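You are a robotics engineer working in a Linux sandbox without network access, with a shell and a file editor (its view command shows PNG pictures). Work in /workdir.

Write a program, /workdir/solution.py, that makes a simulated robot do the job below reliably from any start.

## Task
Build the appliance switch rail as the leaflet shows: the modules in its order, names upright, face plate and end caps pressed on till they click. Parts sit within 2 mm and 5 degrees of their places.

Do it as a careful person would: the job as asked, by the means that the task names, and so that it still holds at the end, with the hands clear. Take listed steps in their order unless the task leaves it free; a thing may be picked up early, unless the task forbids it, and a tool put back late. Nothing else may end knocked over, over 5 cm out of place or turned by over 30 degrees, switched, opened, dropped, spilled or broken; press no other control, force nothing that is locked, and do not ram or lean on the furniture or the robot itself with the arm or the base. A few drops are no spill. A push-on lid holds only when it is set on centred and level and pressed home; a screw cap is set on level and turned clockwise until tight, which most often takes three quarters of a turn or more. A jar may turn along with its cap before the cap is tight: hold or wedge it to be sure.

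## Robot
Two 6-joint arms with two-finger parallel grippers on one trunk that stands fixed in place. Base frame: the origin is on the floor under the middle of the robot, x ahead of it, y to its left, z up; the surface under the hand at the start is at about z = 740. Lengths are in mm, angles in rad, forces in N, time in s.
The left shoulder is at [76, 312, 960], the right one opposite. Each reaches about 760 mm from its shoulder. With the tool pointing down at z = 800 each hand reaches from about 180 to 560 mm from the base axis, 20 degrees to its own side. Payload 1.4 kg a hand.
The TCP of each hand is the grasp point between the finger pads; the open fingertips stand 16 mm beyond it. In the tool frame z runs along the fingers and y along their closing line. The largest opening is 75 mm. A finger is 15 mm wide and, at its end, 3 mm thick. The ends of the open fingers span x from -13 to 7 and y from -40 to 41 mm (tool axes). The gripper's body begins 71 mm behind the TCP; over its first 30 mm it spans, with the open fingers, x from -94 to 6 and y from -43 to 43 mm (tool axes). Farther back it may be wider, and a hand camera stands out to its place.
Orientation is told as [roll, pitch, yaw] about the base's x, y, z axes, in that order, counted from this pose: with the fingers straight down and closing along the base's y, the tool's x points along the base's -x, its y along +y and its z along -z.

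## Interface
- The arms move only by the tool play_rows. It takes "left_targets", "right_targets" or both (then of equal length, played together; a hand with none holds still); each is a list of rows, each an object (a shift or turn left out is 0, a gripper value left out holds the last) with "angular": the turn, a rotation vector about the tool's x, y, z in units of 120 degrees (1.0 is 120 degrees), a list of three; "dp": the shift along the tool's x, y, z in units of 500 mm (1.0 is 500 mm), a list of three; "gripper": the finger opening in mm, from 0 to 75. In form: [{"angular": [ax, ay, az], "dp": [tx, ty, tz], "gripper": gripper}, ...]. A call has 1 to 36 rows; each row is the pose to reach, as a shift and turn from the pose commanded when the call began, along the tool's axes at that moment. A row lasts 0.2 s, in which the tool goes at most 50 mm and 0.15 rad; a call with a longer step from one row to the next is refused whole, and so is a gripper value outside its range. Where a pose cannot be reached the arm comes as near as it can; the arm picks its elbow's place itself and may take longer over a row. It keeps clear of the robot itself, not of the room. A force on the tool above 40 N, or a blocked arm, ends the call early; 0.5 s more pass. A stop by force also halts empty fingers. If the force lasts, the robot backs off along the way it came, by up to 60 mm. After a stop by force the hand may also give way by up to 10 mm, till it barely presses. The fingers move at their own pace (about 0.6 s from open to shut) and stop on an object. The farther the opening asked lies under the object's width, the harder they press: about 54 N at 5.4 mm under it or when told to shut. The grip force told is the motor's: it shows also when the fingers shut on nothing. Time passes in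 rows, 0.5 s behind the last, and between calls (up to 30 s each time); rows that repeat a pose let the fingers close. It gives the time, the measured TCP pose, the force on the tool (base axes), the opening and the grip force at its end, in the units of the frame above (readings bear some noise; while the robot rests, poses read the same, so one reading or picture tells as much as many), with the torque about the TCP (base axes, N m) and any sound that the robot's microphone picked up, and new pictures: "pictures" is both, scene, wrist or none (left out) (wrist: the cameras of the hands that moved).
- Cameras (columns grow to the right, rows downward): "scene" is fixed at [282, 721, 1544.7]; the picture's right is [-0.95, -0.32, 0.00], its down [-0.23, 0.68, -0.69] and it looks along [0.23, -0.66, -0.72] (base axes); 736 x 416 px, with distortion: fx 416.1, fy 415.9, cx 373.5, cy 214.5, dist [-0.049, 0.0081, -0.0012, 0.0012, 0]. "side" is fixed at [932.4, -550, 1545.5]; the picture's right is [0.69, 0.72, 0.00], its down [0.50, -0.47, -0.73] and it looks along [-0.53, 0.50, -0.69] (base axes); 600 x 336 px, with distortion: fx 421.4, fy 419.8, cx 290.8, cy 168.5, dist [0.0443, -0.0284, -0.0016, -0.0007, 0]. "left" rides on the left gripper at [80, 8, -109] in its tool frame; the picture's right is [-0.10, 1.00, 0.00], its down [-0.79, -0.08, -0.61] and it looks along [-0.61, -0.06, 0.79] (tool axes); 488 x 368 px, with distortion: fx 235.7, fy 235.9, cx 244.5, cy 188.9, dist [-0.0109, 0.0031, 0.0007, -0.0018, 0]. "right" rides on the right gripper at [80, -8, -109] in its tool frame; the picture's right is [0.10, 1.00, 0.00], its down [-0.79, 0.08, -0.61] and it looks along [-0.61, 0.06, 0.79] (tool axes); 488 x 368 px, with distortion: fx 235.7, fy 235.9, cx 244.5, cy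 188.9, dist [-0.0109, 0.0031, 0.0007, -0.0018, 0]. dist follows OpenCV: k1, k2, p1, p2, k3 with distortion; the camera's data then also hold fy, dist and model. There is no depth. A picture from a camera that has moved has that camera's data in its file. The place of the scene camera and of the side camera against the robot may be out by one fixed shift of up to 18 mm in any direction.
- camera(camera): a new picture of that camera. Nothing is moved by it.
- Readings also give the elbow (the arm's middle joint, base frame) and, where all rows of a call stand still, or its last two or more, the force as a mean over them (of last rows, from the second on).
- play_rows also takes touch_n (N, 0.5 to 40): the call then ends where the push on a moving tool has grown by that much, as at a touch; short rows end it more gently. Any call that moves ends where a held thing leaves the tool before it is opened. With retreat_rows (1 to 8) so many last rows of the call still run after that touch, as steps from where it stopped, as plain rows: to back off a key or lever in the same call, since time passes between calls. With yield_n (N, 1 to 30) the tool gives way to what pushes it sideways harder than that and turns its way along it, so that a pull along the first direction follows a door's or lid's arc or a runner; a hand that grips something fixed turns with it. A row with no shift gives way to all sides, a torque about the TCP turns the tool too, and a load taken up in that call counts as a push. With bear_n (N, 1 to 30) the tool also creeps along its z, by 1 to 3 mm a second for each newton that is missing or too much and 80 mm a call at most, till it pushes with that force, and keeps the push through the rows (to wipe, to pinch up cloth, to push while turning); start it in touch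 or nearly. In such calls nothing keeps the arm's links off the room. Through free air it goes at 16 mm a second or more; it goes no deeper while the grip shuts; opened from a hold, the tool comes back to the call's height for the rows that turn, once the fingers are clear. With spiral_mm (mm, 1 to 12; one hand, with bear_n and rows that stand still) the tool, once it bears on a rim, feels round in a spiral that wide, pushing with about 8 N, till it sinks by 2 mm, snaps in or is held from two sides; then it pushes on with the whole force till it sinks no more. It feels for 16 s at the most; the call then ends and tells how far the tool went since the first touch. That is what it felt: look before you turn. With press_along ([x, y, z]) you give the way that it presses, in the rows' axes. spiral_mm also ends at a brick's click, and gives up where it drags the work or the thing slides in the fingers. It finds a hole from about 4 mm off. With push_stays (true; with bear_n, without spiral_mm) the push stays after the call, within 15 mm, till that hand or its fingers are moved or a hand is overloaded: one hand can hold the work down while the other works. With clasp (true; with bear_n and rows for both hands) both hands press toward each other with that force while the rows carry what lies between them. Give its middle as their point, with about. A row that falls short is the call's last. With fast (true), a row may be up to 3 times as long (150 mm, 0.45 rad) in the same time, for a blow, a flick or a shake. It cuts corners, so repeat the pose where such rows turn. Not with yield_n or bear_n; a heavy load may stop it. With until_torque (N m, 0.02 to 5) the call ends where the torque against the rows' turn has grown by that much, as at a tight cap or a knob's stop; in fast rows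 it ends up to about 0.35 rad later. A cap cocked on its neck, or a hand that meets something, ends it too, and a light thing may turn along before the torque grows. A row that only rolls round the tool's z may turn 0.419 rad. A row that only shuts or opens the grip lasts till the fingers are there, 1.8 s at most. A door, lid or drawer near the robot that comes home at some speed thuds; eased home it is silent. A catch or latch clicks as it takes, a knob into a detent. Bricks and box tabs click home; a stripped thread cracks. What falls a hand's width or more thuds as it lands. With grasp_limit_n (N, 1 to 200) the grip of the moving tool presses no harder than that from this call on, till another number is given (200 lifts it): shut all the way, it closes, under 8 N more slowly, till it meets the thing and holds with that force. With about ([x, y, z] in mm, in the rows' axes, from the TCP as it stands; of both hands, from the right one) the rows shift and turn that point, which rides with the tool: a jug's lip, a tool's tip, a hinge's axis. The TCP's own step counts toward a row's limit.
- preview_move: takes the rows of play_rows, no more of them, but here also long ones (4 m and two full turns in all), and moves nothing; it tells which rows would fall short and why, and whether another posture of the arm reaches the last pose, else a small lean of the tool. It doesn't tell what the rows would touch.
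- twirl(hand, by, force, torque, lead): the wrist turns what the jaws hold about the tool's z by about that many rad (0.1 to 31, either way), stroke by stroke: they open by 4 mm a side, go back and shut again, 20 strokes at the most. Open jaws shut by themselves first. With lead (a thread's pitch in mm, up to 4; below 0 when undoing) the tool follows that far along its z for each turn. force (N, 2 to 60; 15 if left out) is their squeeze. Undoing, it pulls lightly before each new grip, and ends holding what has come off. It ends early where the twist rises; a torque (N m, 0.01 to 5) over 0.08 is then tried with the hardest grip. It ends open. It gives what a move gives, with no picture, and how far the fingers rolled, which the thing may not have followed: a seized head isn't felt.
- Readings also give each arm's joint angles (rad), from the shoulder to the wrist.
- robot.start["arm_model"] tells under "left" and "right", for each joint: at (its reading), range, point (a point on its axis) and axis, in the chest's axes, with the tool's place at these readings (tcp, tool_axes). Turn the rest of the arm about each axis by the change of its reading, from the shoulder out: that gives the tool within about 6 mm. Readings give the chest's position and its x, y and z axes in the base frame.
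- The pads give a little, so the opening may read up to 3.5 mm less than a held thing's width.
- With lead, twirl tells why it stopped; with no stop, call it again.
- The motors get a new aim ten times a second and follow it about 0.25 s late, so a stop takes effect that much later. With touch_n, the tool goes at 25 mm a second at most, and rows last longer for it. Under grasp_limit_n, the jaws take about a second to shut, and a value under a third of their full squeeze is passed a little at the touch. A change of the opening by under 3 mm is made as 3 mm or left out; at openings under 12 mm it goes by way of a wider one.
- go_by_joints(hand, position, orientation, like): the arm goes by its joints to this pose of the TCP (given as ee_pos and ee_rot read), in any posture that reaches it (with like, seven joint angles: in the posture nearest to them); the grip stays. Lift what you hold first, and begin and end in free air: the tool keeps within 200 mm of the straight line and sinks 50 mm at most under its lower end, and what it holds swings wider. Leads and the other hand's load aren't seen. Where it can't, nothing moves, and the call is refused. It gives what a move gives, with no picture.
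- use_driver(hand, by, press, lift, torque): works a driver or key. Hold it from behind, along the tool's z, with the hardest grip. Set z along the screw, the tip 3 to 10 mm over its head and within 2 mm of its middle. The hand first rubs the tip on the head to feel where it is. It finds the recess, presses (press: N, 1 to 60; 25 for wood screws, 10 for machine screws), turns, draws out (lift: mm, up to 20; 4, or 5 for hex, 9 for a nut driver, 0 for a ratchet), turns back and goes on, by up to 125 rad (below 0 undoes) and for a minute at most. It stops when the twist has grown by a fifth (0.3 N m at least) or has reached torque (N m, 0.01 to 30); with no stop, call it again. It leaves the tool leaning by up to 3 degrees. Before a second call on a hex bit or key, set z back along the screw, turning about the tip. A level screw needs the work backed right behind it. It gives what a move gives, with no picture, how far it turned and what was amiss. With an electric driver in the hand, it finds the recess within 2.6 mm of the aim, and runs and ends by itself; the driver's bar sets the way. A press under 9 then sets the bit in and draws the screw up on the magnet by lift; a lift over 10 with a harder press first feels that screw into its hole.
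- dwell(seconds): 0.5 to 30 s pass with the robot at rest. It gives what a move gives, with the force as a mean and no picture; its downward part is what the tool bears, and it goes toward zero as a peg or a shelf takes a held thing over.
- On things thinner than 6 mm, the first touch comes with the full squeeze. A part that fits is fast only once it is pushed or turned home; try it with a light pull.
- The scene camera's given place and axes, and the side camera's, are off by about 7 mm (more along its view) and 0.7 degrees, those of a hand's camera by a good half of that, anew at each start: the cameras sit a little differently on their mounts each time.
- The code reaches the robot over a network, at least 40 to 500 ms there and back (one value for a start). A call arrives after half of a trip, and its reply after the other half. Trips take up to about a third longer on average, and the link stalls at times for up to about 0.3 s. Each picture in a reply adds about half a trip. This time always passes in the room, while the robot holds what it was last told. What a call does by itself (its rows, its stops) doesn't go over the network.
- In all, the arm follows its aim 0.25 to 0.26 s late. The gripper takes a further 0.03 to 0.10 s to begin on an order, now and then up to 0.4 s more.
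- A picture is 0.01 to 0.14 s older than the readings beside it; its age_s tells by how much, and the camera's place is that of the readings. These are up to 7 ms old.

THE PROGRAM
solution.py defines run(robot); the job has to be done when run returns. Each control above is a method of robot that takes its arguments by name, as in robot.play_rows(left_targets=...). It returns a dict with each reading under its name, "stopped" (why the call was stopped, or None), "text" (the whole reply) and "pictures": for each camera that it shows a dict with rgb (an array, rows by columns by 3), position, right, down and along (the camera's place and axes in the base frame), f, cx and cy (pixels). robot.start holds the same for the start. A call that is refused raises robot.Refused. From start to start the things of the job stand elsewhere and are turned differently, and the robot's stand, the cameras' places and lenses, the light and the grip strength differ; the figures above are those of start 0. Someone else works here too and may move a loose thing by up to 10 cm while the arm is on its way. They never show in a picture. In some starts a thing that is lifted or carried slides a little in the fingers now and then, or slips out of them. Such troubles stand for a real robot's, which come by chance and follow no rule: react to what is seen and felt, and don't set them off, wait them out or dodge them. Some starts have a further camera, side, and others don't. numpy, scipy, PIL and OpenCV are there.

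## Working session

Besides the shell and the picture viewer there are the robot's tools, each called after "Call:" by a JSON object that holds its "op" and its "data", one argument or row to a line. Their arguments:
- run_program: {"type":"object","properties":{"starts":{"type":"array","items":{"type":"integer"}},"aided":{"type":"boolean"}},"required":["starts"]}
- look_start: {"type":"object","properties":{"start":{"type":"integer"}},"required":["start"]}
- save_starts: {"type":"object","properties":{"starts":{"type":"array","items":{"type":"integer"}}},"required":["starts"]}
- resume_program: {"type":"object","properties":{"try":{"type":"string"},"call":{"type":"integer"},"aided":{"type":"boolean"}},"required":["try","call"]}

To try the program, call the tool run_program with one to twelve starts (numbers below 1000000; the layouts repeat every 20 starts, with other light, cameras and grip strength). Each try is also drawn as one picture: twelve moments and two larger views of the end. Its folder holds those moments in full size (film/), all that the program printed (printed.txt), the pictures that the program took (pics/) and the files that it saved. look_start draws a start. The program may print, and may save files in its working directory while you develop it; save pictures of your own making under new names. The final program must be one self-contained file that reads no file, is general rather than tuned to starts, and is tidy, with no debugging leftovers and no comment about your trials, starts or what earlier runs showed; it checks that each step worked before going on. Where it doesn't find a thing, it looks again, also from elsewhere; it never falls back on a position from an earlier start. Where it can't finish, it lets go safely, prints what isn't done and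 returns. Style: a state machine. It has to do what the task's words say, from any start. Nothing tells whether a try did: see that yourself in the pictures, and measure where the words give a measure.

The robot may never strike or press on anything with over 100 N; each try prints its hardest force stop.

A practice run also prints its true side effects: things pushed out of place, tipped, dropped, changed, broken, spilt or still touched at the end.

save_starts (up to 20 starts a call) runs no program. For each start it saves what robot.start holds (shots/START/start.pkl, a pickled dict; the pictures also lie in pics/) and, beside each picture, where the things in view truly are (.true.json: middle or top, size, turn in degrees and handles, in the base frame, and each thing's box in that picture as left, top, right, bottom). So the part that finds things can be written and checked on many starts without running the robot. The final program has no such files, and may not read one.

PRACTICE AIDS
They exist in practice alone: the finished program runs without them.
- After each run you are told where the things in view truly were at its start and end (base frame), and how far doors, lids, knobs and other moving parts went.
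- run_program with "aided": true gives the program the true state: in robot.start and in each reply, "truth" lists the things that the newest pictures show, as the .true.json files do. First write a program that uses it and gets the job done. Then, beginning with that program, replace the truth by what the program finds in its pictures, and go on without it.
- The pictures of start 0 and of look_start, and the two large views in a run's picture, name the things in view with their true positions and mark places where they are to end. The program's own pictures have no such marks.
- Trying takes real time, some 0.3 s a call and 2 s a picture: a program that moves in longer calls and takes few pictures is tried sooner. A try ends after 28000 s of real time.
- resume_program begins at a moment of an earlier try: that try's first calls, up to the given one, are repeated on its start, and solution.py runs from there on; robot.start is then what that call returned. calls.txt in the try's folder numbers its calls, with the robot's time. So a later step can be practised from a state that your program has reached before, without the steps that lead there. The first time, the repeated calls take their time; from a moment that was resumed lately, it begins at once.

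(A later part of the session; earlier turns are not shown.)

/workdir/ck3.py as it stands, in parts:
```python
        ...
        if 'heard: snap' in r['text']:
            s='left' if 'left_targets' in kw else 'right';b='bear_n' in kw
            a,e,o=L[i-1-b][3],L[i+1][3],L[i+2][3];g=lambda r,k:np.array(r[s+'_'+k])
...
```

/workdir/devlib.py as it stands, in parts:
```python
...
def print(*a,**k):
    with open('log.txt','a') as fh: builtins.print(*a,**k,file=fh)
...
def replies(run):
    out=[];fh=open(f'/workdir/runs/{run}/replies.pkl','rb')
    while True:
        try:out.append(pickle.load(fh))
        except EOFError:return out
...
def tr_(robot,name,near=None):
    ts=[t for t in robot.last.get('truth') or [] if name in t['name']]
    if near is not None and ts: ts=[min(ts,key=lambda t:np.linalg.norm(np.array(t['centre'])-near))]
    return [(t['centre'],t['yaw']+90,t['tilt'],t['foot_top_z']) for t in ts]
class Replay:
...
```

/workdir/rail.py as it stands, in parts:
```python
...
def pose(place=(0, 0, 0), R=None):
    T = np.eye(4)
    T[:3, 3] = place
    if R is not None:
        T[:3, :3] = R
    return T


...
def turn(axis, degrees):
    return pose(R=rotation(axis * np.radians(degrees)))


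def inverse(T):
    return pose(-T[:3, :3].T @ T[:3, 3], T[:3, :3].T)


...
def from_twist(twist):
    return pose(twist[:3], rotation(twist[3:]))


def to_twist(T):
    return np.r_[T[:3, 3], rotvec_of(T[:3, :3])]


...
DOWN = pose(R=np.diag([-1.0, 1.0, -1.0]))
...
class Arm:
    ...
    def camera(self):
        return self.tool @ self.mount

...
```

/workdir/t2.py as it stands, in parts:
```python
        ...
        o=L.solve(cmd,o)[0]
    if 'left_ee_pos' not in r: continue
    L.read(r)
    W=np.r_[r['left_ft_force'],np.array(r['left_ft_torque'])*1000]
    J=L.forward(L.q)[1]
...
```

Call:
{"op": "run_program", "data": {
  "starts": [612,613,614,615,617,618,619,620,7721,7736,7742,7753]
}}

```text
start 612: the program ran to its end; ended at 529 s after 325 calls; force stops 0; side effects: none; picture: runs/032_start612/film.png
truly, at the start (base frame, mm): module grid middle [571.0, 45.0, 768.0], turned -90.0 degrees; red hob module middle [493.0, -225.0, 774.0], turned -90.0 degrees; white fuse module middle [493.0, 250.0, 774.0], turned -90.0 degrees; blue fridge module middle [568.0, 415.0, 774.0], turned -90.0 degrees; white fuse module middle [493.0, 380.0, 774.0], turned -90.0 degrees; yellow hood module middle [493.0, 315.0, 774.0], turned -90.0 degrees; white fuse module middle [568.0, -325.0, 774.0], turned -90.0 degrees; green washer module middle [493.0, -160.0, 774.0], turned -90.0 degrees; white fuse module middle [493.0, -290.0, 774.0], turned -90.0 degrees; face plate middle [656.0, 45.0, 767.0], turned -90.0 degrees; end cap middle [493.0, 445.0, 766.0], turned -90.0 degrees; end cap middle [493.0, -355.0, 766.0], turned -90.0 degrees; aluminium trough middle [484.0, 56.0, 769.0], turned -90.0 degrees; switch kit board middle [568.0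, 45.0, 751.0], turned -90.0 degrees
truly, at the end (base frame, mm): module grid middle [484.0, 44.0, 786.0], turned -90.0 degrees; red hob module middle [484.0, 142.0, 788.0], turned -90.0 degrees; white fuse module middle [483.0, 58.0, 788.0], turned -90.0 degrees; blue fridge module middle [483.0, 86.0, 788.0], turned -90.0 degrees; white fuse module middle [483.0, 114.0, 788.0], turned -90.0 degrees; yellow hood module middle [483.0, 30.0, 788.0], turned -90.0 degrees; white fuse module middle [483.0, -54.0, 788.0], turned -90.0 degrees; green washer module middle [483.0, -26.0, 788.0], turned -90.0 degrees; white fuse module middle [483.0, 2.0, 788.0], turned -90.0 degrees; face plate middle [483.0, 45.0, 793.0], turned -90.0 degrees; end cap middle [483.0, 183.0, 790.0], turned -89.0 degrees; end cap middle [483.0, -93.0, 790.0], turned -90.0 degrees; aluminium trough middle [483.0, 55.0, 769.0], turned -90.0 degrees; switch kit board middle [568.0, 45.0, 751.0], turned -90.0 degrees
truly, parts that move: laser bracket slides from 0 (shut) to 160 (open) mm: -0 at the start, -0 to -0 on the way, -0 at the end; laser pole crank turns from 0 (shut) to 2880 (open) degrees: -0 at the start, -0 to -0 on the way, -0 at the end
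Setback: the face plate didn't go in
Setback: the face plate didn't go in
The rail is built.

start 613: the program ran to its end; ended at 604 s after 307 calls; force stops 0; side effects: none; picture: runs/032_start613/film.png
truly, at the start (base frame, mm): module grid middle [571.0, 45.0, 768.0], turned -90.0 degrees; red hob module middle [493.0, -225.0, 774.0], turned -90.0 degrees; white fuse module middle [493.0, 250.0, 774.0], turned -90.0 degrees; blue fridge module middle [568.0, 415.0, 774.0], turned -90.0 degrees; white fuse module middle [493.0, 380.0, 774.0], turned -90.0 degrees; yellow hood module middle [493.0, 315.0, 774.0], turned -90.0 degrees; white fuse module middle [568.0, -325.0, 774.0], turned -90.0 degrees; green washer module middle [493.0, -160.0, 774.0], turned -90.0 degrees; white fuse module middle [493.0, -290.0, 774.0], turned -90.0 degrees; face plate middle [656.0, 45.0, 767.0], turned -90.0 degrees; end cap middle [493.0, 445.0, 766.0], turned -90.0 degrees; end cap middle [493.0, -355.0, 766.0], turned -90.0 degrees; aluminium trough middle [484.0, 56.0, 769.0], turned -90.0 degrees; switch kit board middle [568.0, 45.0, 751.0], turned -90.0 degrees
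truly, at the end (base frame, mm): module grid middle [484.0, 45.0, 786.0], turned -90.0 degrees; red hob module middle [483.0, 143.0, 788.0], turned -90.0 degrees; white fuse module middle [484.0, 115.0, 788.0], turned -90.0 degrees; blue fridge module middle [484.0, 87.0, 788.0], turned -90.0 degrees; white fuse module middle [484.0, 59.0, 788.0], turned -90.0 degrees; yellow hood module middle [484.0, 31.0, 788.0], turned -90.0 degrees; white fuse module middle [484.0, -53.0, 788.0], turned -90.0 degrees; green washer module middle [484.0, -25.0, 788.0], turned -90.0 degrees; white fuse module middle [484.0, 3.0, 788.0], turned -90.0 degrees; face plate middle [484.0, 45.0, 793.0], turned -90.0 degrees; end cap middle [483.0, 183.0, 790.0], turned -90.0 degrees; end cap middle [484.0, -93.0, 790.0], turned -90.0 degrees; aluminium trough middle [484.0, 56.0, 769.0], turned -90.0 degrees; switch kit board middle [568.0, 45.0, 751.0], turned -90.0 degrees
truly, parts that move: laser bracket slides from 0 (shut) to 160 (open) mm: -0 at the start, -0 to -0 on the way, -0 at the end; laser pole crank turns from 0 (shut) to 2880 (open) degrees: -0 at the start, -0 to -0 on the way, -0 at the end
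The rail is built.

start 614: the program ran to its end; ended at 553 s after 304 calls; force stops 0; side effects: none; picture: runs/032_start614/film.png
truly, at the start (base frame, mm): module grid middle [571.0, 45.0, 768.0], turned -90.0 degrees; red hob module middle [493.0, -225.0, 774.0], turned -90.0 degrees; white fuse module middle [493.0, 250.0, 774.0], turned -90.0 degrees; blue fridge module middle [568.0, 415.0, 774.0], turned -90.0 degrees; white fuse module middle [493.0, 380.0, 774.0], turned -90.0 degrees; yellow hood module middle [493.0, 315.0, 774.0], turned -90.0 degrees; white fuse module middle [568.0, -325.0, 774.0], turned -90.0 degrees; green washer module middle [493.0, -160.0, 774.0], turned -90.0 degrees; white fuse module middle [493.0, -290.0, 774.0], turned -90.0 degrees; face plate middle [656.0, 45.0, 767.0], turned -90.0 degrees; end cap middle [493.0, 445.0, 766.0], turned -90.0 degrees; end cap middle [493.0, -355.0, 766.0], turned -90.0 degrees; aluminium trough middle [484.0, 56.0, 769.0], turned -90.0 degrees; switch kit board middle [568.0, 45.0, 751.0], turned -90.0 degrees
truly, at the end (base frame, mm): module grid middle [484.0, 45.0, 786.0], turned -90.0 degrees; red hob module middle [483.0, 143.0, 788.0], turned -90.0 degrees; white fuse module middle [484.0, 59.0, 788.0], turned -90.0 degrees; blue fridge module middle [483.0, 87.0, 788.0], turned -90.0 degrees; white fuse module middle [483.0, 115.0, 788.0], turned -90.0 degrees; yellow hood module middle [484.0, 31.0, 788.0], turned -90.0 degrees; white fuse module middle [484.0, -53.0, 788.0], turned -90.0 degrees; green washer module middle [484.0, -25.0, 788.0], turned -90.0 degrees; white fuse module middle [484.0, 3.0, 788.0], turned -90.0 degrees;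 face plate middle [484.0, 45.0, 793.0], turned -90.0 degrees; end cap middle [483.0, 183.0, 790.0], turned -91.0 degrees; end cap middle [484.0, -93.0, 790.0], turned -90.0 degrees; aluminium trough middle [484.0, 55.0, 769.0], turned -90.0 degrees; switch kit board middle [568.0, 45.0, 751.0], turned -90.0 degrees
truly, parts that move: laser bracket slides from 0 (shut) to 160 (open) mm: -0 at the start, -0 to -0 on the way, -0 at the end; laser pole crank turns from 0 (shut) to 2880 (open) degrees: -0 at the start, -0 to -0 on the way, -0 at the end
Setback: the left arm was stopped: stopped in row 6 (left hand): the held thing left the tool; the commanded pose is now the measured one
The rail is built.

start 615: the program ran to its end; ended at 619 s after 297 calls; force stops 0; side effects: none; picture: runs/032_start615/film.png
truly, at the start (base frame, mm): module grid middle [571.0, 45.0, 768.0], turned -90.0 degrees; red hob module middle [493.0, -225.0, 774.0], turned -90.0 degrees; white fuse module middle [493.0, 250.0, 774.0], turned -90.0 degrees; blue fridge module middle [568.0, 415.0, 774.0], turned -90.0 degrees; white fuse module middle [493.0, 380.0, 774.0], turned -90.0 degrees; yellow hood module middle [493.0, 315.0, 774.0], turned -90.0 degrees; white fuse module middle [568.0, -325.0, 774.0], turned -90.0 degrees; green washer module middle [493.0, -160.0, 774.0], turned -90.0 degrees; white fuse module middle [493.0, -290.0, 774.0], turned -90.0 degrees; face plate middle [656.0, 45.0, 767.0], turned -90.0 degrees; end cap middle [493.0, 445.0, 766.0], turned -90.0 degrees; end cap middle [493.0, -355.0, 766.0], turned -90.0 degrees; aluminium trough middle [484.0, 56.0, 769.0], turned -90.0 degrees; switch kit board middle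 [568.0, 45.0, 751.0], turned -90.0 degrees
truly, at the end (base frame, mm): module grid middle [483.0, 45.0, 786.0], turned -90.0 degrees; red hob module middle [483.0, 143.0, 788.0], turned -90.0 degrees; white fuse module middle [483.0, 59.0, 788.0], turned -90.0 degrees; blue fridge module middle [483.0, 87.0, 788.0], turned -90.0 degrees; white fuse module middle [483.0, 115.0, 788.0], turned -90.0 degrees; yellow hood module middle [483.0, 31.0, 788.0], turned -90.0 degrees; white fuse module middle [483.0, -53.0, 788.0], turned -90.0 degrees; green washer module middle [483.0, -25.0, 788.0], turned -90.0 degrees; white fuse module middle [483.0, 3.0, 788.0], turned -90.0 degrees; face plate middle [483.0, 45.0, 793.0], turned -90.0 degrees; end cap middle [483.0, 183.0, 790.0], turned -91.0 degrees; end cap middle [483.0, -93.0, 790.0], turned -90.0 degrees; aluminium trough middle [483.0, 55.0, 769.0], turned -90.0 degrees; switch kit board middle [568.0, 45.0, 751.0], turned -90.0 degrees
truly, parts that move: laser bracket slides from 0 (shut) to 160 (open) mm: -0 at the start, -0 to -0 on the way, -0 at the end; laser pole crank turns from 0 (shut) to 2880 (open) degrees: -0 at the start, -0 to -0 on the way, -0 at the end
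The rail is built.

start 617: the program ran to its end; ended at 510 s after 312 calls; force stops 0; side effects: none; picture: runs/032_start617/film.png
truly, at the start (base frame, mm): module grid middle [571.0, 45.0, 768.0], turned -90.0 degrees; red hob module middle [493.0, -225.0, 774.0], turned -90.0 degrees; white fuse module middle [493.0, 250.0, 774.0], turned -90.0 degrees; blue fridge module middle [568.0, 415.0, 774.0], turned -90.0 degrees; white fuse module middle [493.0, 380.0, 774.0], turned -90.0 degrees; yellow hood module middle [493.0, 315.0, 774.0], turned -90.0 degrees; white fuse module middle [568.0, -325.0, 774.0], turned -90.0 degrees; green washer module middle [493.0, -160.0, 774.0], turned -90.0 degrees; white fuse module middle [493.0, -290.0, 774.0], turned -90.0 degrees; face plate middle [656.0, 45.0, 767.0], turned -90.0 degrees; end cap middle [493.0, 445.0, 766.0], turned -90.0 degrees; end cap middle [493.0, -355.0, 766.0], turned -90.0 degrees; aluminium trough middle [484.0, 56.0, 769.0], turned -90.0 degrees; switch kit board middle [568.0, 45.0, 751.0], turned -90.0 degrees
truly, at the end (base frame, mm): module grid middle [484.0, 45.0, 786.0], turned -90.0 degrees; red hob module middle [484.0, 143.0, 788.0], turned -90.0 degrees; white fuse module middle [483.0, 59.0, 788.0], turned -90.0 degrees; blue fridge module middle [483.0, 87.0, 788.0], turned -90.0 degrees; white fuse module middle [484.0, 115.0, 788.0], turned -90.0 degrees; yellow hood module middle [483.0, 31.0, 788.0], turned -90.0 degrees; white fuse module middle [483.0, -53.0, 788.0], turned -90.0 degrees; green washer module middle [483.0, -25.0, 788.0], turned -90.0 degrees; white fuse module middle [483.0, 3.0, 788.0], turned -90.0 degrees;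 face plate middle [484.0, 44.0, 793.0], turned -90.0 degrees; end cap middle [484.0, 182.0, 790.0], turned -90.0 degrees; end cap middle [483.0, -94.0, 790.0], turned -91.0 degrees; aluminium trough middle [484.0, 55.0, 769.0], turned -90.0 degrees; switch kit board middle [568.0, 45.0, 751.0], turned -90.0 degrees
truly, parts that move: laser bracket slides from 0 (shut) to 160 (open) mm: -0 at the start, -0 to -0 on the way, -0 at the end; laser pole crank turns from 0 (shut) to 2880 (open) degrees: -0 at the start, -0 to -0 on the way, -0 at the end
Setback: the left arm was stopped: stopped in row 17 (left hand): the held thing left the tool; the commanded pose is now the measured one
The rail is built.

start 618: the program ran to its end; ended at 325 s after 136 calls; force stops 0; side effects: none; picture: runs/032_start618/film.png
truly, at the start (base frame, mm): module grid middle [571.0, 45.0, 768.0], turned -90.0 degrees; red hob module middle [493.0, -225.0, 774.0], turned -90.0 degrees; white fuse module middle [493.0, 250.0, 774.0], turned -90.0 degrees; blue fridge module middle [568.0, 415.0, 774.0], turned -90.0 degrees; white fuse module middle [493.0, 380.0, 774.0], turned -90.0 degrees; yellow hood module middle [493.0, 315.0, 774.0], turned -90.0 degrees; white fuse module middle [568.0, -325.0, 774.0], turned -90.0 degrees; green washer module middle [493.0, -160.0, 774.0], turned -90.0 degrees; white fuse module middle [493.0, -290.0, 774.0], turned -90.0 degrees; face plate middle [656.0, 45.0, 767.0], turned -90.0 degrees; end cap middle [493.0, 445.0, 766.0], turned -90.0 degrees; end cap middle [493.0, -355.0, 766.0], turned -90.0 degrees
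truly, at the end (base frame, mm): module grid middle [571.0, 45.0, 768.0], turned -90.0 degrees; red hob module middle [493.0, -225.0, 774.0], turned -90.0 degrees; white fuse module middle [420.0, 271.0, 760.0], turned -73.0 degrees; blue fridge module middle [568.0, 415.0, 774.0], turned -90.0 degrees; white fuse module middle [493.0, 380.0, 774.0], turned -90.0 degrees; yellow hood module middle [493.0, 315.0, 774.0], turned -90.0 degrees; white fuse module middle [568.0, -325.0, 774.0], turned -90.0 degrees; green washer module middle [493.0, -160.0, 774.0], turned -90.0 degrees; white fuse module middle [493.0, -290.0, 774.0], turned -90.0 degrees; face plate middle [408.0, 211.0, 769.0], turned -87.0 degrees; end cap middle [493.0, 445.0, 766.0], turned -90.0 degrees; end cap middle [493.0, -355.0, 766.0], turned -90.0 degrees; aluminium trough middle [484.0, 56.0, 769.0], turned -90.0 degrees; switch kit board middle [568.0, 45.0, 751.0], turned -90.0 degrees
truly, parts that move: laser bracket slides from 0 (shut) to 160 (open) mm: -0 at the start, -0 to -0 on the way, -0 at the end; laser pole crank turns from 0 (shut) to 2880 (open) degrees: -0 at the start, -0 to -0 on the way, -0 at the end
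Setback: the face plate isn't where it was
Giving up: can't find: face plate, fuse
Not done: grid, red module, blue module, yellow module, green module, fuse, fuse, fuse, fuse, face plate, end cap, end cap

start 619: the program ran to its end; ended at 588 s after 297 calls; force stops 0; side effects: none; picture: runs/032_start619/film.png
truly, at the start (base frame, mm): module grid middle [571.0, 45.0, 768.0], turned -90.0 degrees; red hob module middle [493.0, -225.0, 774.0], turned -90.0 degrees; white fuse module middle [493.0, 250.0, 774.0], turned -90.0 degrees; blue fridge module middle [568.0, 415.0, 774.0], turned -90.0 degrees; white fuse module middle [493.0, 380.0, 774.0], turned -90.0 degrees; yellow hood module middle [493.0, 315.0, 774.0], turned -90.0 degrees; white fuse module middle [568.0, -325.0, 774.0], turned -90.0 degrees; green washer module middle [493.0, -160.0, 774.0], turned -90.0 degrees; white fuse module middle [493.0, -290.0, 774.0], turned -90.0 degrees; face plate middle [656.0, 45.0, 767.0], turned -90.0 degrees; end cap middle [493.0, 445.0, 766.0], turned -90.0 degrees; end cap middle [493.0, -355.0, 766.0], turned -90.0 degrees; aluminium trough middle [484.0, 56.0, 769.0], turned -90.0 degrees; switch kit board middle [568.0, 45.0, 751.0], turned -90.0 degrees
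truly, at the end (base frame, mm): module grid middle [484.0, 45.0, 786.0], turned -90.0 degrees; red hob module middle [484.0, 142.0, 788.0], turned -90.0 degrees; white fuse module middle [484.0, 58.0, 788.0], turned -90.0 degrees; blue fridge module middle [484.0, 86.0, 788.0], turned -90.0 degrees; white fuse module middle [484.0, 114.0, 788.0], turned -90.0 degrees; yellow hood module middle [484.0, 30.0, 788.0], turned -90.0 degrees; white fuse module middle [484.0, -54.0, 788.0], turned -90.0 degrees; green washer module middle [484.0, -26.0, 788.0], turned -90.0 degrees; white fuse module middle [484.0, 2.0, 788.0], turned -90.0 degrees; face plate middle [484.0, 45.0, 793.0], turned -90.0 degrees; end cap middle [484.0, 183.0, 790.0], turned -90.0 degrees; end cap middle [484.0, -93.0, 790.0], turned -90.0 degrees; aluminium trough middle [484.0, 55.0, 769.0], turned -90.0 degrees; switch kit board middle [568.0, 45.0, 751.0], turned -90.0 degrees
truly, parts that move: laser bracket slides from 0 (shut) to 160 (open) mm: -0 at the start, -0 to -0 on the way, -0 at the end; laser pole crank turns from 0 (shut) to 2880 (open) degrees: -0 at the start, -0 to -0 on the way, -0 at the end
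Setback: the end cap didn't go in
The rail is built.

start 620: the program ran to its end; ended at 484 s after 271 calls; force stops 0; side effects: none; picture: runs/032_start620/film.png
truly, at the start (base frame, mm): module grid middle [571.0, 45.0, 768.0], turned -90.0 degrees; red hob module middle [493.0, -225.0, 774.0], turned -90.0 degrees; white fuse module middle [493.0, 250.0, 774.0], turned -90.0 degrees; blue fridge module middle [568.0, 415.0, 774.0], turned -90.0 degrees; white fuse module middle [493.0, 380.0, 774.0], turned -90.0 degrees; yellow hood module middle [493.0, 315.0, 774.0], turned -90.0 degrees; white fuse module middle [568.0, -325.0, 774.0], turned -90.0 degrees; green washer module middle [493.0, -160.0, 774.0], turned -90.0 degrees; white fuse module middle [493.0, -290.0, 774.0], turned -90.0 degrees; face plate middle [656.0, 45.0, 767.0], turned -90.0 degrees; end cap middle [493.0, 445.0, 766.0], turned -90.0 degrees; end cap middle [493.0, -355.0, 766.0], turned -90.0 degrees; aluminium trough middle [484.0, 56.0, 769.0], turned -90.0 degrees; switch kit board middle [568.0, 45.0, 751.0], turned -90.0 degrees
truly, at the end (base frame, mm): module grid middle [485.0, 46.0, 786.0], turned -90.0 degrees; red hob module middle [484.0, 143.0, 788.0], turned -90.0 degrees; white fuse module middle [484.0, 59.0, 788.0], turned -90.0 degrees; blue fridge module middle [484.0, 87.0, 788.0], turned -90.0 degrees; white fuse module middle [484.0, 115.0, 788.0], turned -90.0 degrees; yellow hood module middle [484.0, 31.0, 788.0], turned -90.0 degrees; white fuse module middle [484.0, -53.0, 788.0], turned -90.0 degrees; green washer module middle [484.0, -25.0, 788.0], turned -90.0 degrees; white fuse module middle [484.0, 3.0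, 788.0], turned -90.0 degrees; face plate middle [484.0, 46.0, 793.0], turned -90.0 degrees; end cap middle [484.0, 184.0, 790.0], turned -90.0 degrees; end cap middle [484.0, -92.0, 790.0], turned -91.0 degrees; aluminium trough middle [484.0, 56.0, 769.0], turned -90.0 degrees; switch kit board middle [568.0, 45.0, 751.0], turned -90.0 degrees
truly, parts that move: laser bracket slides from 0 (shut) to 160 (open) mm: -0 at the start, -0 to -0 on the way, -0 at the end; laser pole crank turns from 0 (shut) to 2880 (open) degrees: -0 at the start, -0 to -0 on the way, -0 at the end
The rail is built.

start 7721: the program ran to its end; ended at 594 s after 348 calls; force stops 0; side effects: none; picture: runs/032_start7721/film.png
truly, at the start (base frame, mm): module grid middle [571.0, 45.0, 768.0], turned -90.0 degrees; red hob module middle [493.0, -225.0, 774.0], turned -90.0 degrees; white fuse module middle [493.0, 250.0, 774.0], turned -90.0 degrees; blue fridge module middle [568.0, 415.0, 774.0], turned -90.0 degrees; white fuse module middle [493.0, 380.0, 774.0], turned -90.0 degrees; yellow hood module middle [493.0, 315.0, 774.0], turned -90.0 degrees; white fuse module middle [568.0, -325.0, 774.0], turned -90.0 degrees; green washer module middle [493.0, -160.0, 774.0], turned -90.0 degrees; white fuse module middle [493.0, -290.0, 774.0], turned -90.0 degrees; face plate middle [656.0, 45.0, 767.0], turned -90.0 degrees; end cap middle [493.0, 445.0, 766.0], turned -90.0 degrees; end cap middle [493.0, -355.0, 766.0], turned -90.0 degrees; aluminium trough middle [484.0, 56.0, 769.0], turned -90.0 degrees; switch kit board middle [568.0, 45.0, 751.0], turned -90.0 degrees
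truly, at the end (base frame, mm): module grid middle [484.0, 45.0, 786.0], turned -90.0 degrees; red hob module middle [483.0, 143.0, 788.0], turned -90.0 degrees; white fuse module middle [484.0, 59.0, 788.0], turned -90.0 degrees; blue fridge module middle [483.0, 87.0, 788.0], turned -90.0 degrees; white fuse module middle [483.0, 115.0, 788.0], turned -90.0 degrees; yellow hood module middle [484.0, 31.0, 788.0], turned -90.0 degrees; white fuse module middle [484.0, -53.0, 788.0], turned -90.0 degrees; green washer module middle [484.0, -25.0, 788.0], turned -90.0 degrees; white fuse module middle [484.0, 3.0, 788.0], turned -90.0 degrees; face plate middle [484.0, 45.0, 793.0], turned -90.0 degrees; end cap middle [483.0, 183.0, 790.0], turned -89.0 degrees; end cap middle [484.0, -93.0, 790.0], turned -91.0 degrees; aluminium trough middle [484.0, 55.0, 769.0], turned -90.0 degrees; switch kit board middle [568.0, 45.0, 751.0], turned -90.0 degrees
truly, parts that move: laser bracket slides from 0 (shut) to 160 (open) mm: -0 at the start, -0 to -0 on the way, -0 at the end; laser pole crank turns from 0 (shut) to 2880 (open) degrees: -0 at the start, -0 to -0 on the way, -0 at the end
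Setback: the fuse isn't where it was
Setback: the left hand doesn't get into place with the fuse
Setback: the left hand doesn't get into place with the face plate
The rail is built.

start 7736: the program ran to its end; ended at 573 s after 297 calls; force stops 0; side effects: none; picture: runs/032_start7736/film.png
truly, at the start (base frame, mm): module grid middle [571.0, 45.0, 768.0], turned -90.0 degrees; red hob module middle [493.0, -225.0, 774.0], turned -90.0 degrees; white fuse module middle [493.0, 250.0, 774.0], turned -90.0 degrees; blue fridge module middle [568.0, 415.0, 774.0], turned -90.0 degrees; white fuse module middle [493.0, 380.0, 774.0], turned -90.0 degrees; yellow hood module middle [493.0, 315.0, 774.0], turned -90.0 degrees; white fuse module middle [568.0, -325.0, 774.0], turned -90.0 degrees; green washer module middle [493.0, -160.0, 774.0], turned -90.0 degrees; white fuse module middle [493.0, -290.0, 774.0], turned -90.0 degrees; face plate middle [656.0, 45.0, 767.0], turned -90.0 degrees; end cap middle [493.0, 445.0, 766.0], turned -90.0 degrees; end cap middle [493.0, -355.0, 766.0], turned -90.0 degrees
truly, at the end (base frame, mm): module grid middle [484.0, 45.0, 786.0], turned -90.0 degrees; red hob module middle [483.0, 143.0, 788.0], turned -90.0 degrees; white fuse module middle [483.0, 59.0, 788.0], turned -90.0 degrees; blue fridge module middle [483.0, 87.0, 788.0], turned -90.0 degrees; white fuse module middle [483.0, 115.0, 788.0], turned -90.0 degrees; yellow hood module middle [483.0, 31.0, 788.0], turned -90.0 degrees; white fuse module middle [483.0, -53.0, 788.0], turned -90.0 degrees; green washer module middle [483.0, -25.0, 788.0], turned -90.0 degrees; white fuse module middle [483.0, 3.0, 788.0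], turned -90.0 degrees; face plate middle [483.0, 45.0, 793.0], turned -90.0 degrees; end cap middle [483.0, 183.0, 790.0], turned -90.0 degrees; end cap middle [483.0, -93.0, 790.0], turned -90.0 degrees; aluminium trough middle [483.0, 55.0, 769.0], turned -90.0 degrees; switch kit board middle [568.0, 45.0, 751.0], turned -90.0 degrees
truly, parts that move: laser bracket slides from 0 (shut) to 160 (open) mm: -0 at the start, -0 to -0 on the way, -0 at the end; laser pole crank turns from 0 (shut) to 2880 (open) degrees: -0 at the start, -0 to -0 on the way, -0 at the end
Setback: the right hand doesn't get into place with the fuse
The rail is built.

start 7742: the program ran to its end; ended at 491 s after 295 calls; force stops 0; side effects: none; picture: runs/032_start7742/film.png
truly, at the start (base frame, mm): module grid middle [571.0, 45.0, 768.0], turned -90.0 degrees; red hob module middle [493.0, -225.0, 774.0], turned -90.0 degrees; white fuse module middle [493.0, 250.0, 774.0], turned -90.0 degrees; blue fridge module middle [568.0, 415.0, 774.0], turned -90.0 degrees; white fuse module middle [493.0, 380.0, 774.0], turned -90.0 degrees; yellow hood module middle [493.0, 315.0, 774.0], turned -90.0 degrees; white fuse module middle [568.0, -325.0, 774.0], turned -90.0 degrees; green washer module middle [493.0, -160.0, 774.0], turned -90.0 degrees; white fuse module middle [493.0, -290.0, 774.0], turned -90.0 degrees; face plate middle [656.0, 45.0, 767.0], turned -90.0 degrees; end cap middle [493.0, 445.0, 766.0], turned -90.0 degrees; end cap middle [493.0, -355.0, 766.0], turned -90.0 degrees; aluminium trough middle [484.0, 56.0, 769.0], turned -90.0 degrees; switch kit board middle [568.0, 45.0, 751.0], turned -90.0 degrees
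truly, at the end (base frame, mm): module grid middle [484.0, 44.0, 786.0], turned -90.0 degrees; red hob module middle [484.0, 142.0, 788.0], turned -90.0 degrees; white fuse module middle [484.0, 58.0, 788.0], turned -90.0 degrees; blue fridge module middle [484.0, 86.0, 788.0], turned -90.0 degrees; white fuse module middle [484.0, 114.0, 788.0], turned -90.0 degrees; yellow hood module middle [484.0, 30.0, 788.0], turned -90.0 degrees; white fuse module middle [484.0, -54.0, 788.0], turned -90.0 degrees; green washer module middle [484.0, -26.0, 788.0], turned -90.0 degrees; white fuse module middle [484.0, 2.0, 788.0], turned -90.0 degrees; face plate middle [484.0, 44.0, 793.0], turned -90.0 degrees; end cap middle [484.0, 182.0, 790.0], turned -90.0 degrees; end cap middle [484.0, -94.0, 790.0], turned -90.0 degrees; aluminium trough middle [484.0, 55.0, 769.0], turned -90.0 degrees; switch kit board middle [568.0, 45.0, 751.0], turned -90.0 degrees
truly, parts that move: laser bracket slides from 0 (shut) to 160 (open) mm: -0 at the start, -0 to -0 on the way, -0 at the end; laser pole crank turns from 0 (shut) to 2880 (open) degrees: -0 at the start, -0 to -0 on the way, -0 at the end
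Setback: the end cap didn't go in
The rail is built.

start 7753: the program ran to its end; ended at 654 s after 327 calls; force stops 0; side effects: none; picture: runs/032_start7753/film.png
truly, at the start (base frame, mm): module grid middle [571.0, 45.0, 768.0], turned -90.0 degrees; red hob module middle [493.0, -225.0, 774.0], turned -90.0 degrees; white fuse module middle [493.0, 250.0, 774.0], turned -90.0 degrees; blue fridge module middle [568.0, 415.0, 774.0], turned -90.0 degrees; white fuse module middle [493.0, 380.0, 774.0], turned -90.0 degrees; yellow hood module middle [493.0, 315.0, 774.0], turned -90.0 degrees; white fuse module middle [568.0, -325.0, 774.0], turned -90.0 degrees; green washer module middle [493.0, -160.0, 774.0], turned -90.0 degrees; white fuse module middle [493.0, -290.0, 774.0], turned -90.0 degrees; face plate middle [656.0, 45.0, 767.0], turned -90.0 degrees; end cap middle [493.0, 445.0, 766.0], turned -90.0 degrees; end cap middle [493.0, -355.0, 766.0], turned -90.0 degrees; aluminium trough middle [484.0, 56.0, 769.0], turned -90.0 degrees; switch kit board middle [568.0, 45.0, 751.0], turned -90.0 degrees
truly, at the end (base frame, mm): module grid middle [484.0, 45.0, 786.0], turned -90.0 degrees; red hob module middle [484.0, 143.0, 788.0], turned -90.0 degrees; white fuse module middle [484.0, 59.0, 788.0], turned -90.0 degrees; blue fridge module middle [484.0, 87.0, 788.0], turned -90.0 degrees; white fuse module middle [484.0, 115.0, 788.0], turned -90.0 degrees; yellow hood module middle [484.0, 31.0, 788.0], turned -90.0 degrees; white fuse module middle [484.0, -53.0, 788.0], turned -90.0 degrees; green washer module middle [484.0, -25.0, 788.0], turned -90.0 degrees; white fuse module middle [484.0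, 3.0, 788.0], turned -90.0 degrees; face plate middle [484.0, 45.0, 793.0], turned -90.0 degrees; end cap middle [484.0, 183.0, 790.0], turned -90.0 degrees; end cap middle [484.0, -93.0, 790.0], turned -91.0 degrees; aluminium trough middle [484.0, 55.0, 769.0], turned -90.0 degrees; switch kit board middle [568.0, 45.0, 751.0], turned -90.0 degrees
truly, parts that move: laser bracket slides from 0 (shut) to 160 (open) mm: -0 at the start, -0 to -0 on the way, -0 at the end; laser pole crank turns from 0 (shut) to 2880 (open) degrees: -0 at the start, -0 to -0 on the way, -0 at the end
Setback: the left arm was stopped: stopped in row 6 (left hand): the held thing left the tool; the commanded pose is now the measured one
Setback: the grid isn't where it was
Setback: the left hand doesn't get into place with the face plate
The rail is built.
```

```bash
cd /workdir; sed -n 1,60p runs/032_start618/log.txt | cut -c1-210 | grep -n "" | sed -n 8,48p; ls runs/032_start618/*.jpg | xargs -n1 basename | tr '\n' ' '
```

```text
8:   missing [('trough', 'pale'), ('grid', 'dark'), ('plate', 'pale'), ('module', 'red'), ('module', 'yellow'), ('module', 'green'), ('module', 'blue'), ('module', 'pale'), ('module', 'pale'), ('module', 'pale'),
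9:## choose call 16 t=None 
10:## search call 16 t=None 
11:look 18 left corr [-0.6  0.2 -0.4  0.  -0.1 -0.1] board:112/0.96 cpu 0.2
12:look 21 right corr [-0.5  2.  -0.3 -0.4  0.1  0.3] board:110/0.91 cpu 0.2
13:look 24 left corr [ 0.4 -0.4 -0.   0.  -0.1 -0. ] board:283/0.93 cpu 0.3
14:look 27 right corr [-0.1 -0.7 -0.7  0.2 -0.  -0.1] board:277/0.94 cpu 0.3
15:look 30 left corr [ 0.8  0.1  0.5 -0.1  0.1  0.1] board:142/0.92 cpu 0.3
16:look 33 right corr [ 0.9 -1.8  2.9  0.  -0.2 -0.1] board:91/1.00 trough:686/0.86 grid:860/0.87 plate:729/0.88 cpu 0.2
17:look 36 left corr [-0.4 -0.1  0.4  0.1 -0.1 -0.1] board:329/0.92 trough:672/0.93 grid:598/0.78 plate:479/0.89 cpu 0.2
18:look 39 right corr [-0.5 -1.2 -0.7  0.  -0.1  0.1] board:309/0.80 trough:663/0.63 grid:548/0.80 plate:524/0.92 yellow:50/0.60 green:119/0.71 fuse:163/0.61 cpu 1.0
19:look 42 left corr [-0.4  0.2 -0.5 -0.1  0.  -0. ] board:228/0.95 trough:405/0.97 grid:808/0.81 plate:616/0.88 yellow:159/0.82 fuse:124/0.83 fuse:140/0.89 blue:142/0.95 cpu 0.2
20:look 45 right corr [ 0.4 -0.5 -1.1 -0.2  0.2  0. ] board:212/0.83 trough:413/0.68 grid:750/0.72 plate:456/0.79 green:73/0.79 red:158/0.82 fuse:139/0.73 cpu 0.6
21:look 48 left corr [-0.5 -0.5 -0.7  0.   0.   0.1] board:268/0.98 trough:501/0.86 grid:888/0.84 plate:752/0.86 yellow:140/0.80 fuse:156/0.76 fuse:158/0.83 blue:156/0.88 cpu 0.2
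22:look 51 right corr [ 0.4 -0.1 -0.3 -0.  -0.  -0.1] board:265/0.90 trough:503/0.78 grid:888/0.77 plate:680/0.85 green:156/0.79 red:140/0.82 fuse:158/0.73 fuse:155/0.72 cpu 0.2
23:   missing [] gland 1 [('trough', [484.0, 45.0, 752.0, 0.0], 0.77), ('grid', [572.0, 45.0, 760.0, 0.0], 0.77), ('face plate', [656.0, 45.0, 760.0, 0.0], 0.85), ('yellow module', [494.0, 315.0, 752.0, 0.0], 0.0)
24:## choose call 51 t=None 
25:## read_leaflet call 51 t=None 
26:## choose call 63 t=None grid
27:   plan face plate left merit 1.56 cost 0.050 at [656.4  44.7 759.8   0.   -0.2   0. ] [390. 215. 740.   0.   0.   0.] cpu 0.2
28:## pick call 63 t=None grid
29:look 66 left corr [ 3.3  0.7 -1.6  0.1  0.   0.2] board:51/0.71 grid:208/0.95 plate:629/0.92 cpu 0.1
30:look 68 left corr [ 0.1  0.4 -0.4  0.1  0.1  0. ] board:24/1.00 grid:268/0.89 plate:490/0.94 cpu 0.1
31:## put_aside call 69 t=163.7 grid
32:look 71 left corr [-4.1  0.8  3.1  0.1  0.  -0.5] board:103/0.86 trough:150/0.89 grid:24/0.71 plate:532/0.97 yellow:40/0.97 fuse:114/0.78 blue:62/0.90 cap:120/0.69 cpu 0.4
33:look 76 left corr [ 0.1 -1.4  0.6  0.2 -0.3  0.4] board:113/0.69 trough:325/0.80 grid:366/0.81 plate:643/0.28 yellow:139/0.56 fuse:61/0.31 fuse:89/0.66 blue:55/0.80 cap:120/0.94 cpu 1.0
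34:## choose call 76 t=None grid
35:   plan face plate left merit 1.69 cost 0.000 at [423.2 209.2 740.6   0.   -0.    0.6] [390. 215. 740.   0.   0.   0.] cpu 0.1
36:## pick call 76 t=None grid
37:look 78 left corr [ 1.4 -1.  -1.9  0.8 -0.  -0.2] board:76/0.53 trough:194/0.92 plate:567/0.38 yellow:38/0.89 fuse:54/0.07 fuse:34/0.71 cpu 0.7
38:## recover call 78 t=None grid
39:   TROUBLE the face plate isn't where it was
40:## choose call 80 t=187.8 grid
41:## search call 80 t=187.8 grid
42:look 82 left corr [ 0.8 -0.4  1.5 -0.5 -0.   0.1] board:289/0.82 trough:602/0.90 grid:574/0.87 yellow:119/0.88 fuse:130/0.03 fuse:161/0.84 blue:139/0.85 cap:120/0.95 cpu 0.5
43:look 84 left corr [ 0.2  0.5  0.  -0.1 -0.2 -0.1] board:258/0.81 trough:438/0.53 grid:478/0.87 yellow:142/0.77 fuse:161/0.12 fuse:23/0.65 cap:120/0.95 cpu 1.1
44:look 86 left corr [0.5 1.4 0.9 0.2 0.1 0.1] board:305/0.81 trough:541/0.94 grid:450/0.79 yellow:162/0.86 green:158/0.91 fuse:115/0.01 fuse:163/0.88 blue:140/0.81 red:102/0.88 fuse:32/0.88 cap:19/0.95 cpu 0.5
45:look 88 left corr [-0.6 -0.3 -0.2 -0.  -0.1 -0.1] board:302/0.84 trough:581/0.91 grid:380/0.84 yellow:33/1.00 green:84/0.90 fuse:134/0.02 fuse:163/0.84 blue:85/0.85 cap:120/0.96 cpu 0.4
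46:look 90 left corr [-0.4 -0.9 -0.9 -0.1  0.2  0.1] board:111/0.98 trough:41/0.98 grid:254/0.91 yellow:156/0.90 fuse:162/0.08 fuse:138/0.91 blue:140/0.91 cap:120/0.75 cpu 0.4
47:look 93 right corr [-1.3  0.2 -0.3 -0.1  0.   0. ] board:107/0.66 trough:42/0.67 grid:261/0.88 green:159/0.80 red:156/0.86 fuse:138/0.93 fuse:140/0.74 cap:108/0.91 cpu 0.1
48:look 96 left corr [ 0.3 -0.2  0.6  0.  -0.   0.1] board:269/0.59 trough:531/0.89 grid:855/0.90 yellow:158/0.85 fuse:162/0.80 blue:152/0.82 cap:83/0.92 cpu 0.2
o004.jpg o006.jpg o008.jpg o012.jpg o014.jpg o016.jpg o018.jpg o021.jpg o024.jpg o027.jpg o030.jpg o033.jpg o036.jpg o039.jpg o042.jpg o045.jpg o048.jpg o051.jpg o066.jpg o068.jpg o071.jpg o076.jpg o078.jpg o082.jpg o084.jpg o086.jpg o088.jpg o090.jpg o093.jpg o096.jpg o099.jpg o102.jpg o105.jpg o108.jpg o111.jpg o114.jpg o117.jpg o120.jpg o123.jpg o126.jpg o129.jpg o132.jpg o135.jpg 
```

```bash
cd /workdir; sed -n 1,8p runs/032_start618/log.txt | cut -c1-200; cat mont.py; R=runs/032_start618; python3 mont.py $R/o068.jpg $R/o071.jpg $R/o076.jpg $R/o082.jpg; python3 - <<'E'
from devlib import *
for n,k,kw,r in replies('032_start618'):
    if 69<=n<=76:print(n,k,len(kw.get('left_targets',[])),r.get('left_ee_pos'),r.get('left_ft_force'),r.get('left_grip_width'),r.get('stopped'))
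E
```

```text
## survey call 0 t=0.0 
look 4 right corr [-5.1 -1.4  3.8  0.8  1.   4. ] board:283/0.90 cpu 0.5
look 6 right corr [-1.2  1.6 -1.8  0.   0.3  0.2] board:233/0.92 cpu 0.3
look 8 right corr [ 2.  -0.5 -0.3  0.6  0.1 -0.6] board:310/0.92 cpu 0.3
look 12 left corr [ -1.7  -5.1 -15.2   0.6  -5.2   0.6] board:321/0.95 cpu 0.5
look 14 left corr [ 4.9  4.6  5.2  0.  -0.4 -0.1] board:234/0.92 cpu 0.4
look 16 left corr [ 1.5 -1.   0.7 -0.1  0.5  0.3] board:314/0.96 cpu 0.3
   missing [('trough', 'pale'), ('grid', 'dark'), ('plate', 'pale'), ('module', 'red'), ('module', 'yellow'), ('module', 'green'), ('module', 'blue'), ('module', 'pale'), ('module', 'pale'), ('module'
import sys,cv2,numpy as np
ims=[cv2.imread(f)[200:] for f in sys.argv[1:]]
if len(ims)%2:ims.append(ims[-1]*0)
cv2.imwrite('/workdir/tmp/m.jpg',cv2.resize(np.vstack([np.hstack(ims[i:i+2]) for i in range(0,len(ims),2)]),None,fx=.75,fy=.75,interpolation=cv2.INTER_AREA))
69 play_rows 3 [651.9, 147.0, 771.9] [1.1, 0.2, 1.3] 42.3 None
70 play_rows 19 [405.4, 317.6, 776.9] [-2.7, 0.5, 6.2] 42.3 None
71 camera 0 None None None None
72 play_rows 7 [406.9, 316.3, 764.5] [-1.3, 0.9, 8.7] 42.0 None
73 play_rows 2 [408.2, 315.8, 764.7] [-1.5, 0.3, 3.1] 42.0 None
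74 play_rows 3 [404.4, 316.0, 761.3] [-0.5, -0.7, 1.1] 58.1 None
75 play_rows 6 [400.9, 316.3, 791.8] [0.0, 1.1, -0.5] 58.1 None
76 camera 0 None None None None
```

View /workdir/tmp/m.jpg

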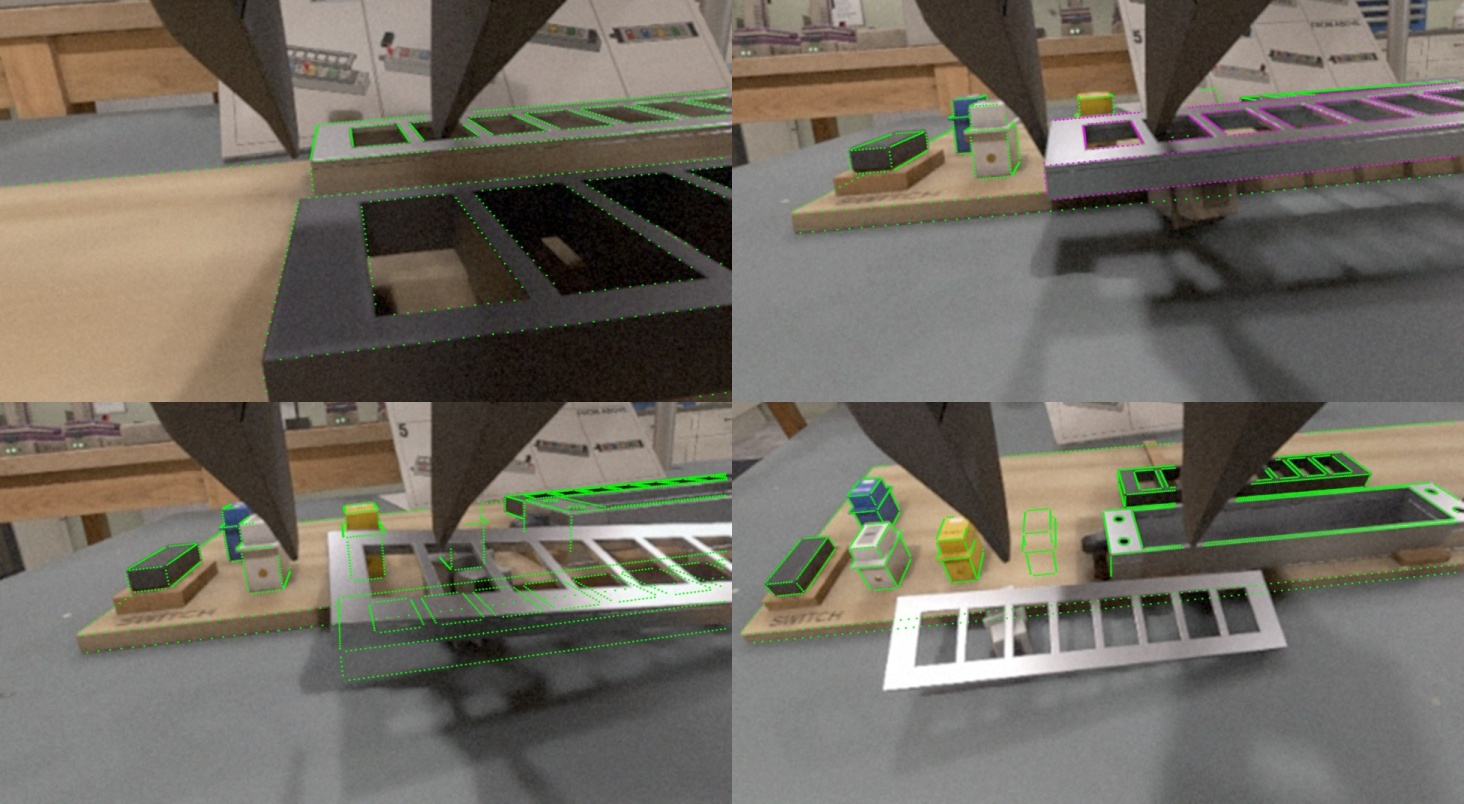

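```bash
cd /workdir; cat > solution.py <<'E'
import sys;sys.path.insert(0,'/workdir')
from devlib import *
def run(robot):
    R=replies('032_start618')
    def show(tag):
        r=robot.camera(camera='scene')
        print(tag,[(t['name'][:10],t['centre'],t['yaw'],t['tilt'],t['foot_top_z']) for t in r.get('truth') or [] if ('fuse' in t['name'] and 200<t['centre'][1]<330) or 'plate' in t['name']])
    show('69')
    rows=R[69][2]['left_targets'];print(R[69][0],len(rows))
    Ts=[np.eye(4)]+[from_twist(np.r_[np.array(r['dp'])*500,np.array(r['angular'])*np.radians(120)]) for r in rows]
    for a,b in ((0,4),(4,6),(6,8),(8,10),(10,12),(12,14),(14,19)):
        tw_=[to_twist(inverse(Ts[a])@T) for T in Ts[a+1:b+1]]
        r=robot.play_rows(left_targets=[{"dp":list(t[:3]/500),"angular":list(t[3:]/np.radians(120))} for t in tw_])
        show(f'{b} {r["left_ee_pos"]}')
E
```

```text
(no output)
```

Call:
{"op": "resume_program", "data": {
  "try": "032_start618",
  "call": 69,
  "aided": true
}}

```text
start 618: the program ran to its end; ended at 177 s after 15 calls; force stops 0; side effects: rail cover is still touched; picture: runs/033_start618/film.png
truly, at the start (base frame, mm): module grid middle [571.0, 45.0, 768.0], turned -90.0 degrees; red hob module middle [493.0, -225.0, 774.0], turned -90.0 degrees; white fuse module middle [493.0, 250.0, 774.0], turned -90.0 degrees; blue fridge module middle [568.0, 415.0, 774.0], turned -90.0 degrees; white fuse module middle [493.0, 380.0, 774.0], turned -90.0 degrees; yellow hood module middle [493.0, 315.0, 774.0], turned -90.0 degrees; white fuse module middle [568.0, -325.0, 774.0], turned -90.0 degrees; green washer module middle [493.0, -160.0, 774.0], turned -90.0 degrees; white fuse module middle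 [493.0, -290.0, 774.0], turned -90.0 degrees; face plate middle [656.0, 45.0, 767.0], turned -90.0 degrees; end cap middle [493.0, 445.0, 766.0], turned -90.0 degrees; end cap middle [493.0, -355.0, 766.0], turned -90.0 degrees
truly, at the end (base frame, mm): module grid middle [571.0, 45.0, 768.0], turned -90.0 degrees; red hob module middle [493.0, -225.0, 774.0], turned -90.0 degrees; white fuse module middle [493.0, 250.0, 774.0], turned -90.0 degrees; blue fridge module middle [568.0, 415.0, 774.0], turned -90.0 degrees; white fuse module middle [493.0, 380.0, 774.0], turned -90.0 degrees; yellow hood module middle [493.0, 315.0, 774.0], turned -90.0 degrees; white fuse module middle [568.0, -325.0, 774.0], turned -90.0 degrees; green washer module middle [493.0, -160.0, 774.0], turned -90.0 degrees; white fuse module middle [493.0, -290.0, 774.0], turned -90.0 degrees; face plate middle [387.0, 217.0, 756.0], turned -90.0 degrees; end cap middle [493.0, 445.0, 766.0], turned -90.0 degrees; end cap middle [493.0, -355.0, 766.0], turned -90.0 degrees; aluminium trough middle [484.0, 55.0, 769.0], turned -90.0 degrees; switch kit board middle [568.0, 45.0, 751.0], turned -90.0 degrees
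truly, parts that move: laser bracket slides from 0 (shut) to 160 (open) mm: -0 at the start, -0 to -0 on the way, -0 at the end; laser pole crank turns from 0 (shut) to 2880 (open) degrees: -0 at the start, -0 to -0 on the way, -0 at the end
```

```bash
cd /workdir; cat runs/033_start618/log.txt | cut -c1-260; python3 - <<'E'
from devlib import *
R=replies('032_start618')
rows=R[69][2]['left_targets']
print(R[68][3]['left_ee_pos'],R[68][3]['left_ee_rot'])
r=R[68][3];roll,pitch,yaw=np.degrees(r['left_ee_rot']);T=pose(r['left_ee_pos'])@turn(Z,yaw)@turn(Y,pitch)@turn(X,roll)@DOWN
for x in rows:print((T@from_twist(np.r_[np.array(x['dp'])*500,np.array(x['angular'])*np.radians(120)]))[:3,3])
print(R[69][3]['text'])
E
```

```text
69 [('white fuse', [493.0, 250.0, 774.0], -90.0, 0, [752.0, 796.0]), ('face plate', [656.0, 45.0, 767.0], -90.0, 0, [760.0, 774.0])]
70 19
4 [627.9, 166.6, 839.2] [('white fuse', [493.0, 250.0, 774.0], -90.0, 0, [752.0, 796.0]), ('face plate', [614.0, 67.0, 814.0], -90.0, 3, [804.0, 824.0])]
6 [564.5, 205.6, 822.0] [('white fuse', [493.0, 250.0, 774.0], -90.0, 0, [752.0, 796.0]), ('face plate', [571.0, 101.0, 814.0], -90.0, 2, [804.0, 824.0])]
8 [514.7, 237.9, 828.4] [('white fuse', [493.0, 250.0, 774.0], -90.0, 0, [752.0, 796.0]), ('face plate', [522.0, 133.0, 823.0], -90.0, 2, [813.0, 832.0])]
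10 [461.1, 269.2, 828.9] [('white fuse', [493.0, 250.0, 774.0], -90.0, 0, [752.0, 796.0]), ('face plate', [469.0, 164.0, 824.0], -90.0, 1, [815.0, 833.0])]
12 [408.3, 300.8, 829.2] [('white fuse', [493.0, 250.0, 774.0], -90.0, 0, [752.0, 796.0]), ('face plate', [417.0, 198.0, 825.0], -90.0, 1, [817.0, 833.0])]
14 [377.9, 318.9, 805.5] [('white fuse', [493.0, 250.0, 774.0], -90.0, 0, [752.0, 796.0]), ('face plate', [386.0, 216.0, 802.0], -90.0, 1, [794.0, 809.0])]
19 [378.1, 319.4, 759.5] [('white fuse', [493.0, 250.0, 774.0], -90.0, 0, [752.0, 796.0]), ('face plate', [387.0, 217.0, 756.0], -90.0, 1, [749.0, 764.0])]
[651.9, 147.0, 771.9] [0.033, -0.602, -0.004]
[652.7 146.9 795.5]
[652.4 147.2 821.2]
[652.  147.4 847. ]
[626.7 170.6 843.3]
[599.7 187.6 842.8]
[572.7 204.5 842.3]
[545.8 221.3 841.8]
[518.9 238.  841.3]
[492.1 254.6 840.8]
[465.2 271.1 840.2]
[438.4 287.4 839.7]
[411.7 303.5 839.2]
[385.  319.4 838.7]
[382.3 319.1 810.2]
[382.  318.9 787. ]
[381.9 318.8 773.2]
[381.8 318.8 766.7]
[381.8 318.8 764.4]
[381.8 318.8 764. ]
time_s: 168.3
left_ee_pos: [405.4, 317.6, 776.9]
left_ee_rot: [-0.014, -0.668, 0.028]
left_ft_force: [-2.7, 0.5, 6.2]
left_ft_torque: [-0.13, -0.17, -0.08]
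left_grip_width: 42.3
left_gripper_force: 57.7
left_joint angles: [-0.065, 0.325, 0.0, 2.527, -0.377, 1.536, -0.028]
left_elbow: [163.9, 306.9, 1209.9]
right_ee_pos: [323.4, -332.7, 955.5]
right_ee_rot: [-0.011, -0.028, 0.068]
right_ft_force: [-0.4, 0.1, 0.2]
right_ft_torque: [-0.01, -0.03, -0.02]
right_grip_width: 74.9
right_gripper_force: 0.1
right_joint angles: [-0.093, 0.117, 0.0, 1.796, 1.201, 1.576, -0.161]
right_elbow: [110.1, -304.9, 1222.0]
left joints allow a turn about the tool's z of: [2.094, -2.094]
chest position: [0.0, -0.1, 959.9]
chest axes: [[1.0, 0.0, 0.0001], [0.0, 1.0, 0.0], [-0.0001, 0.0, 1.0]]
```

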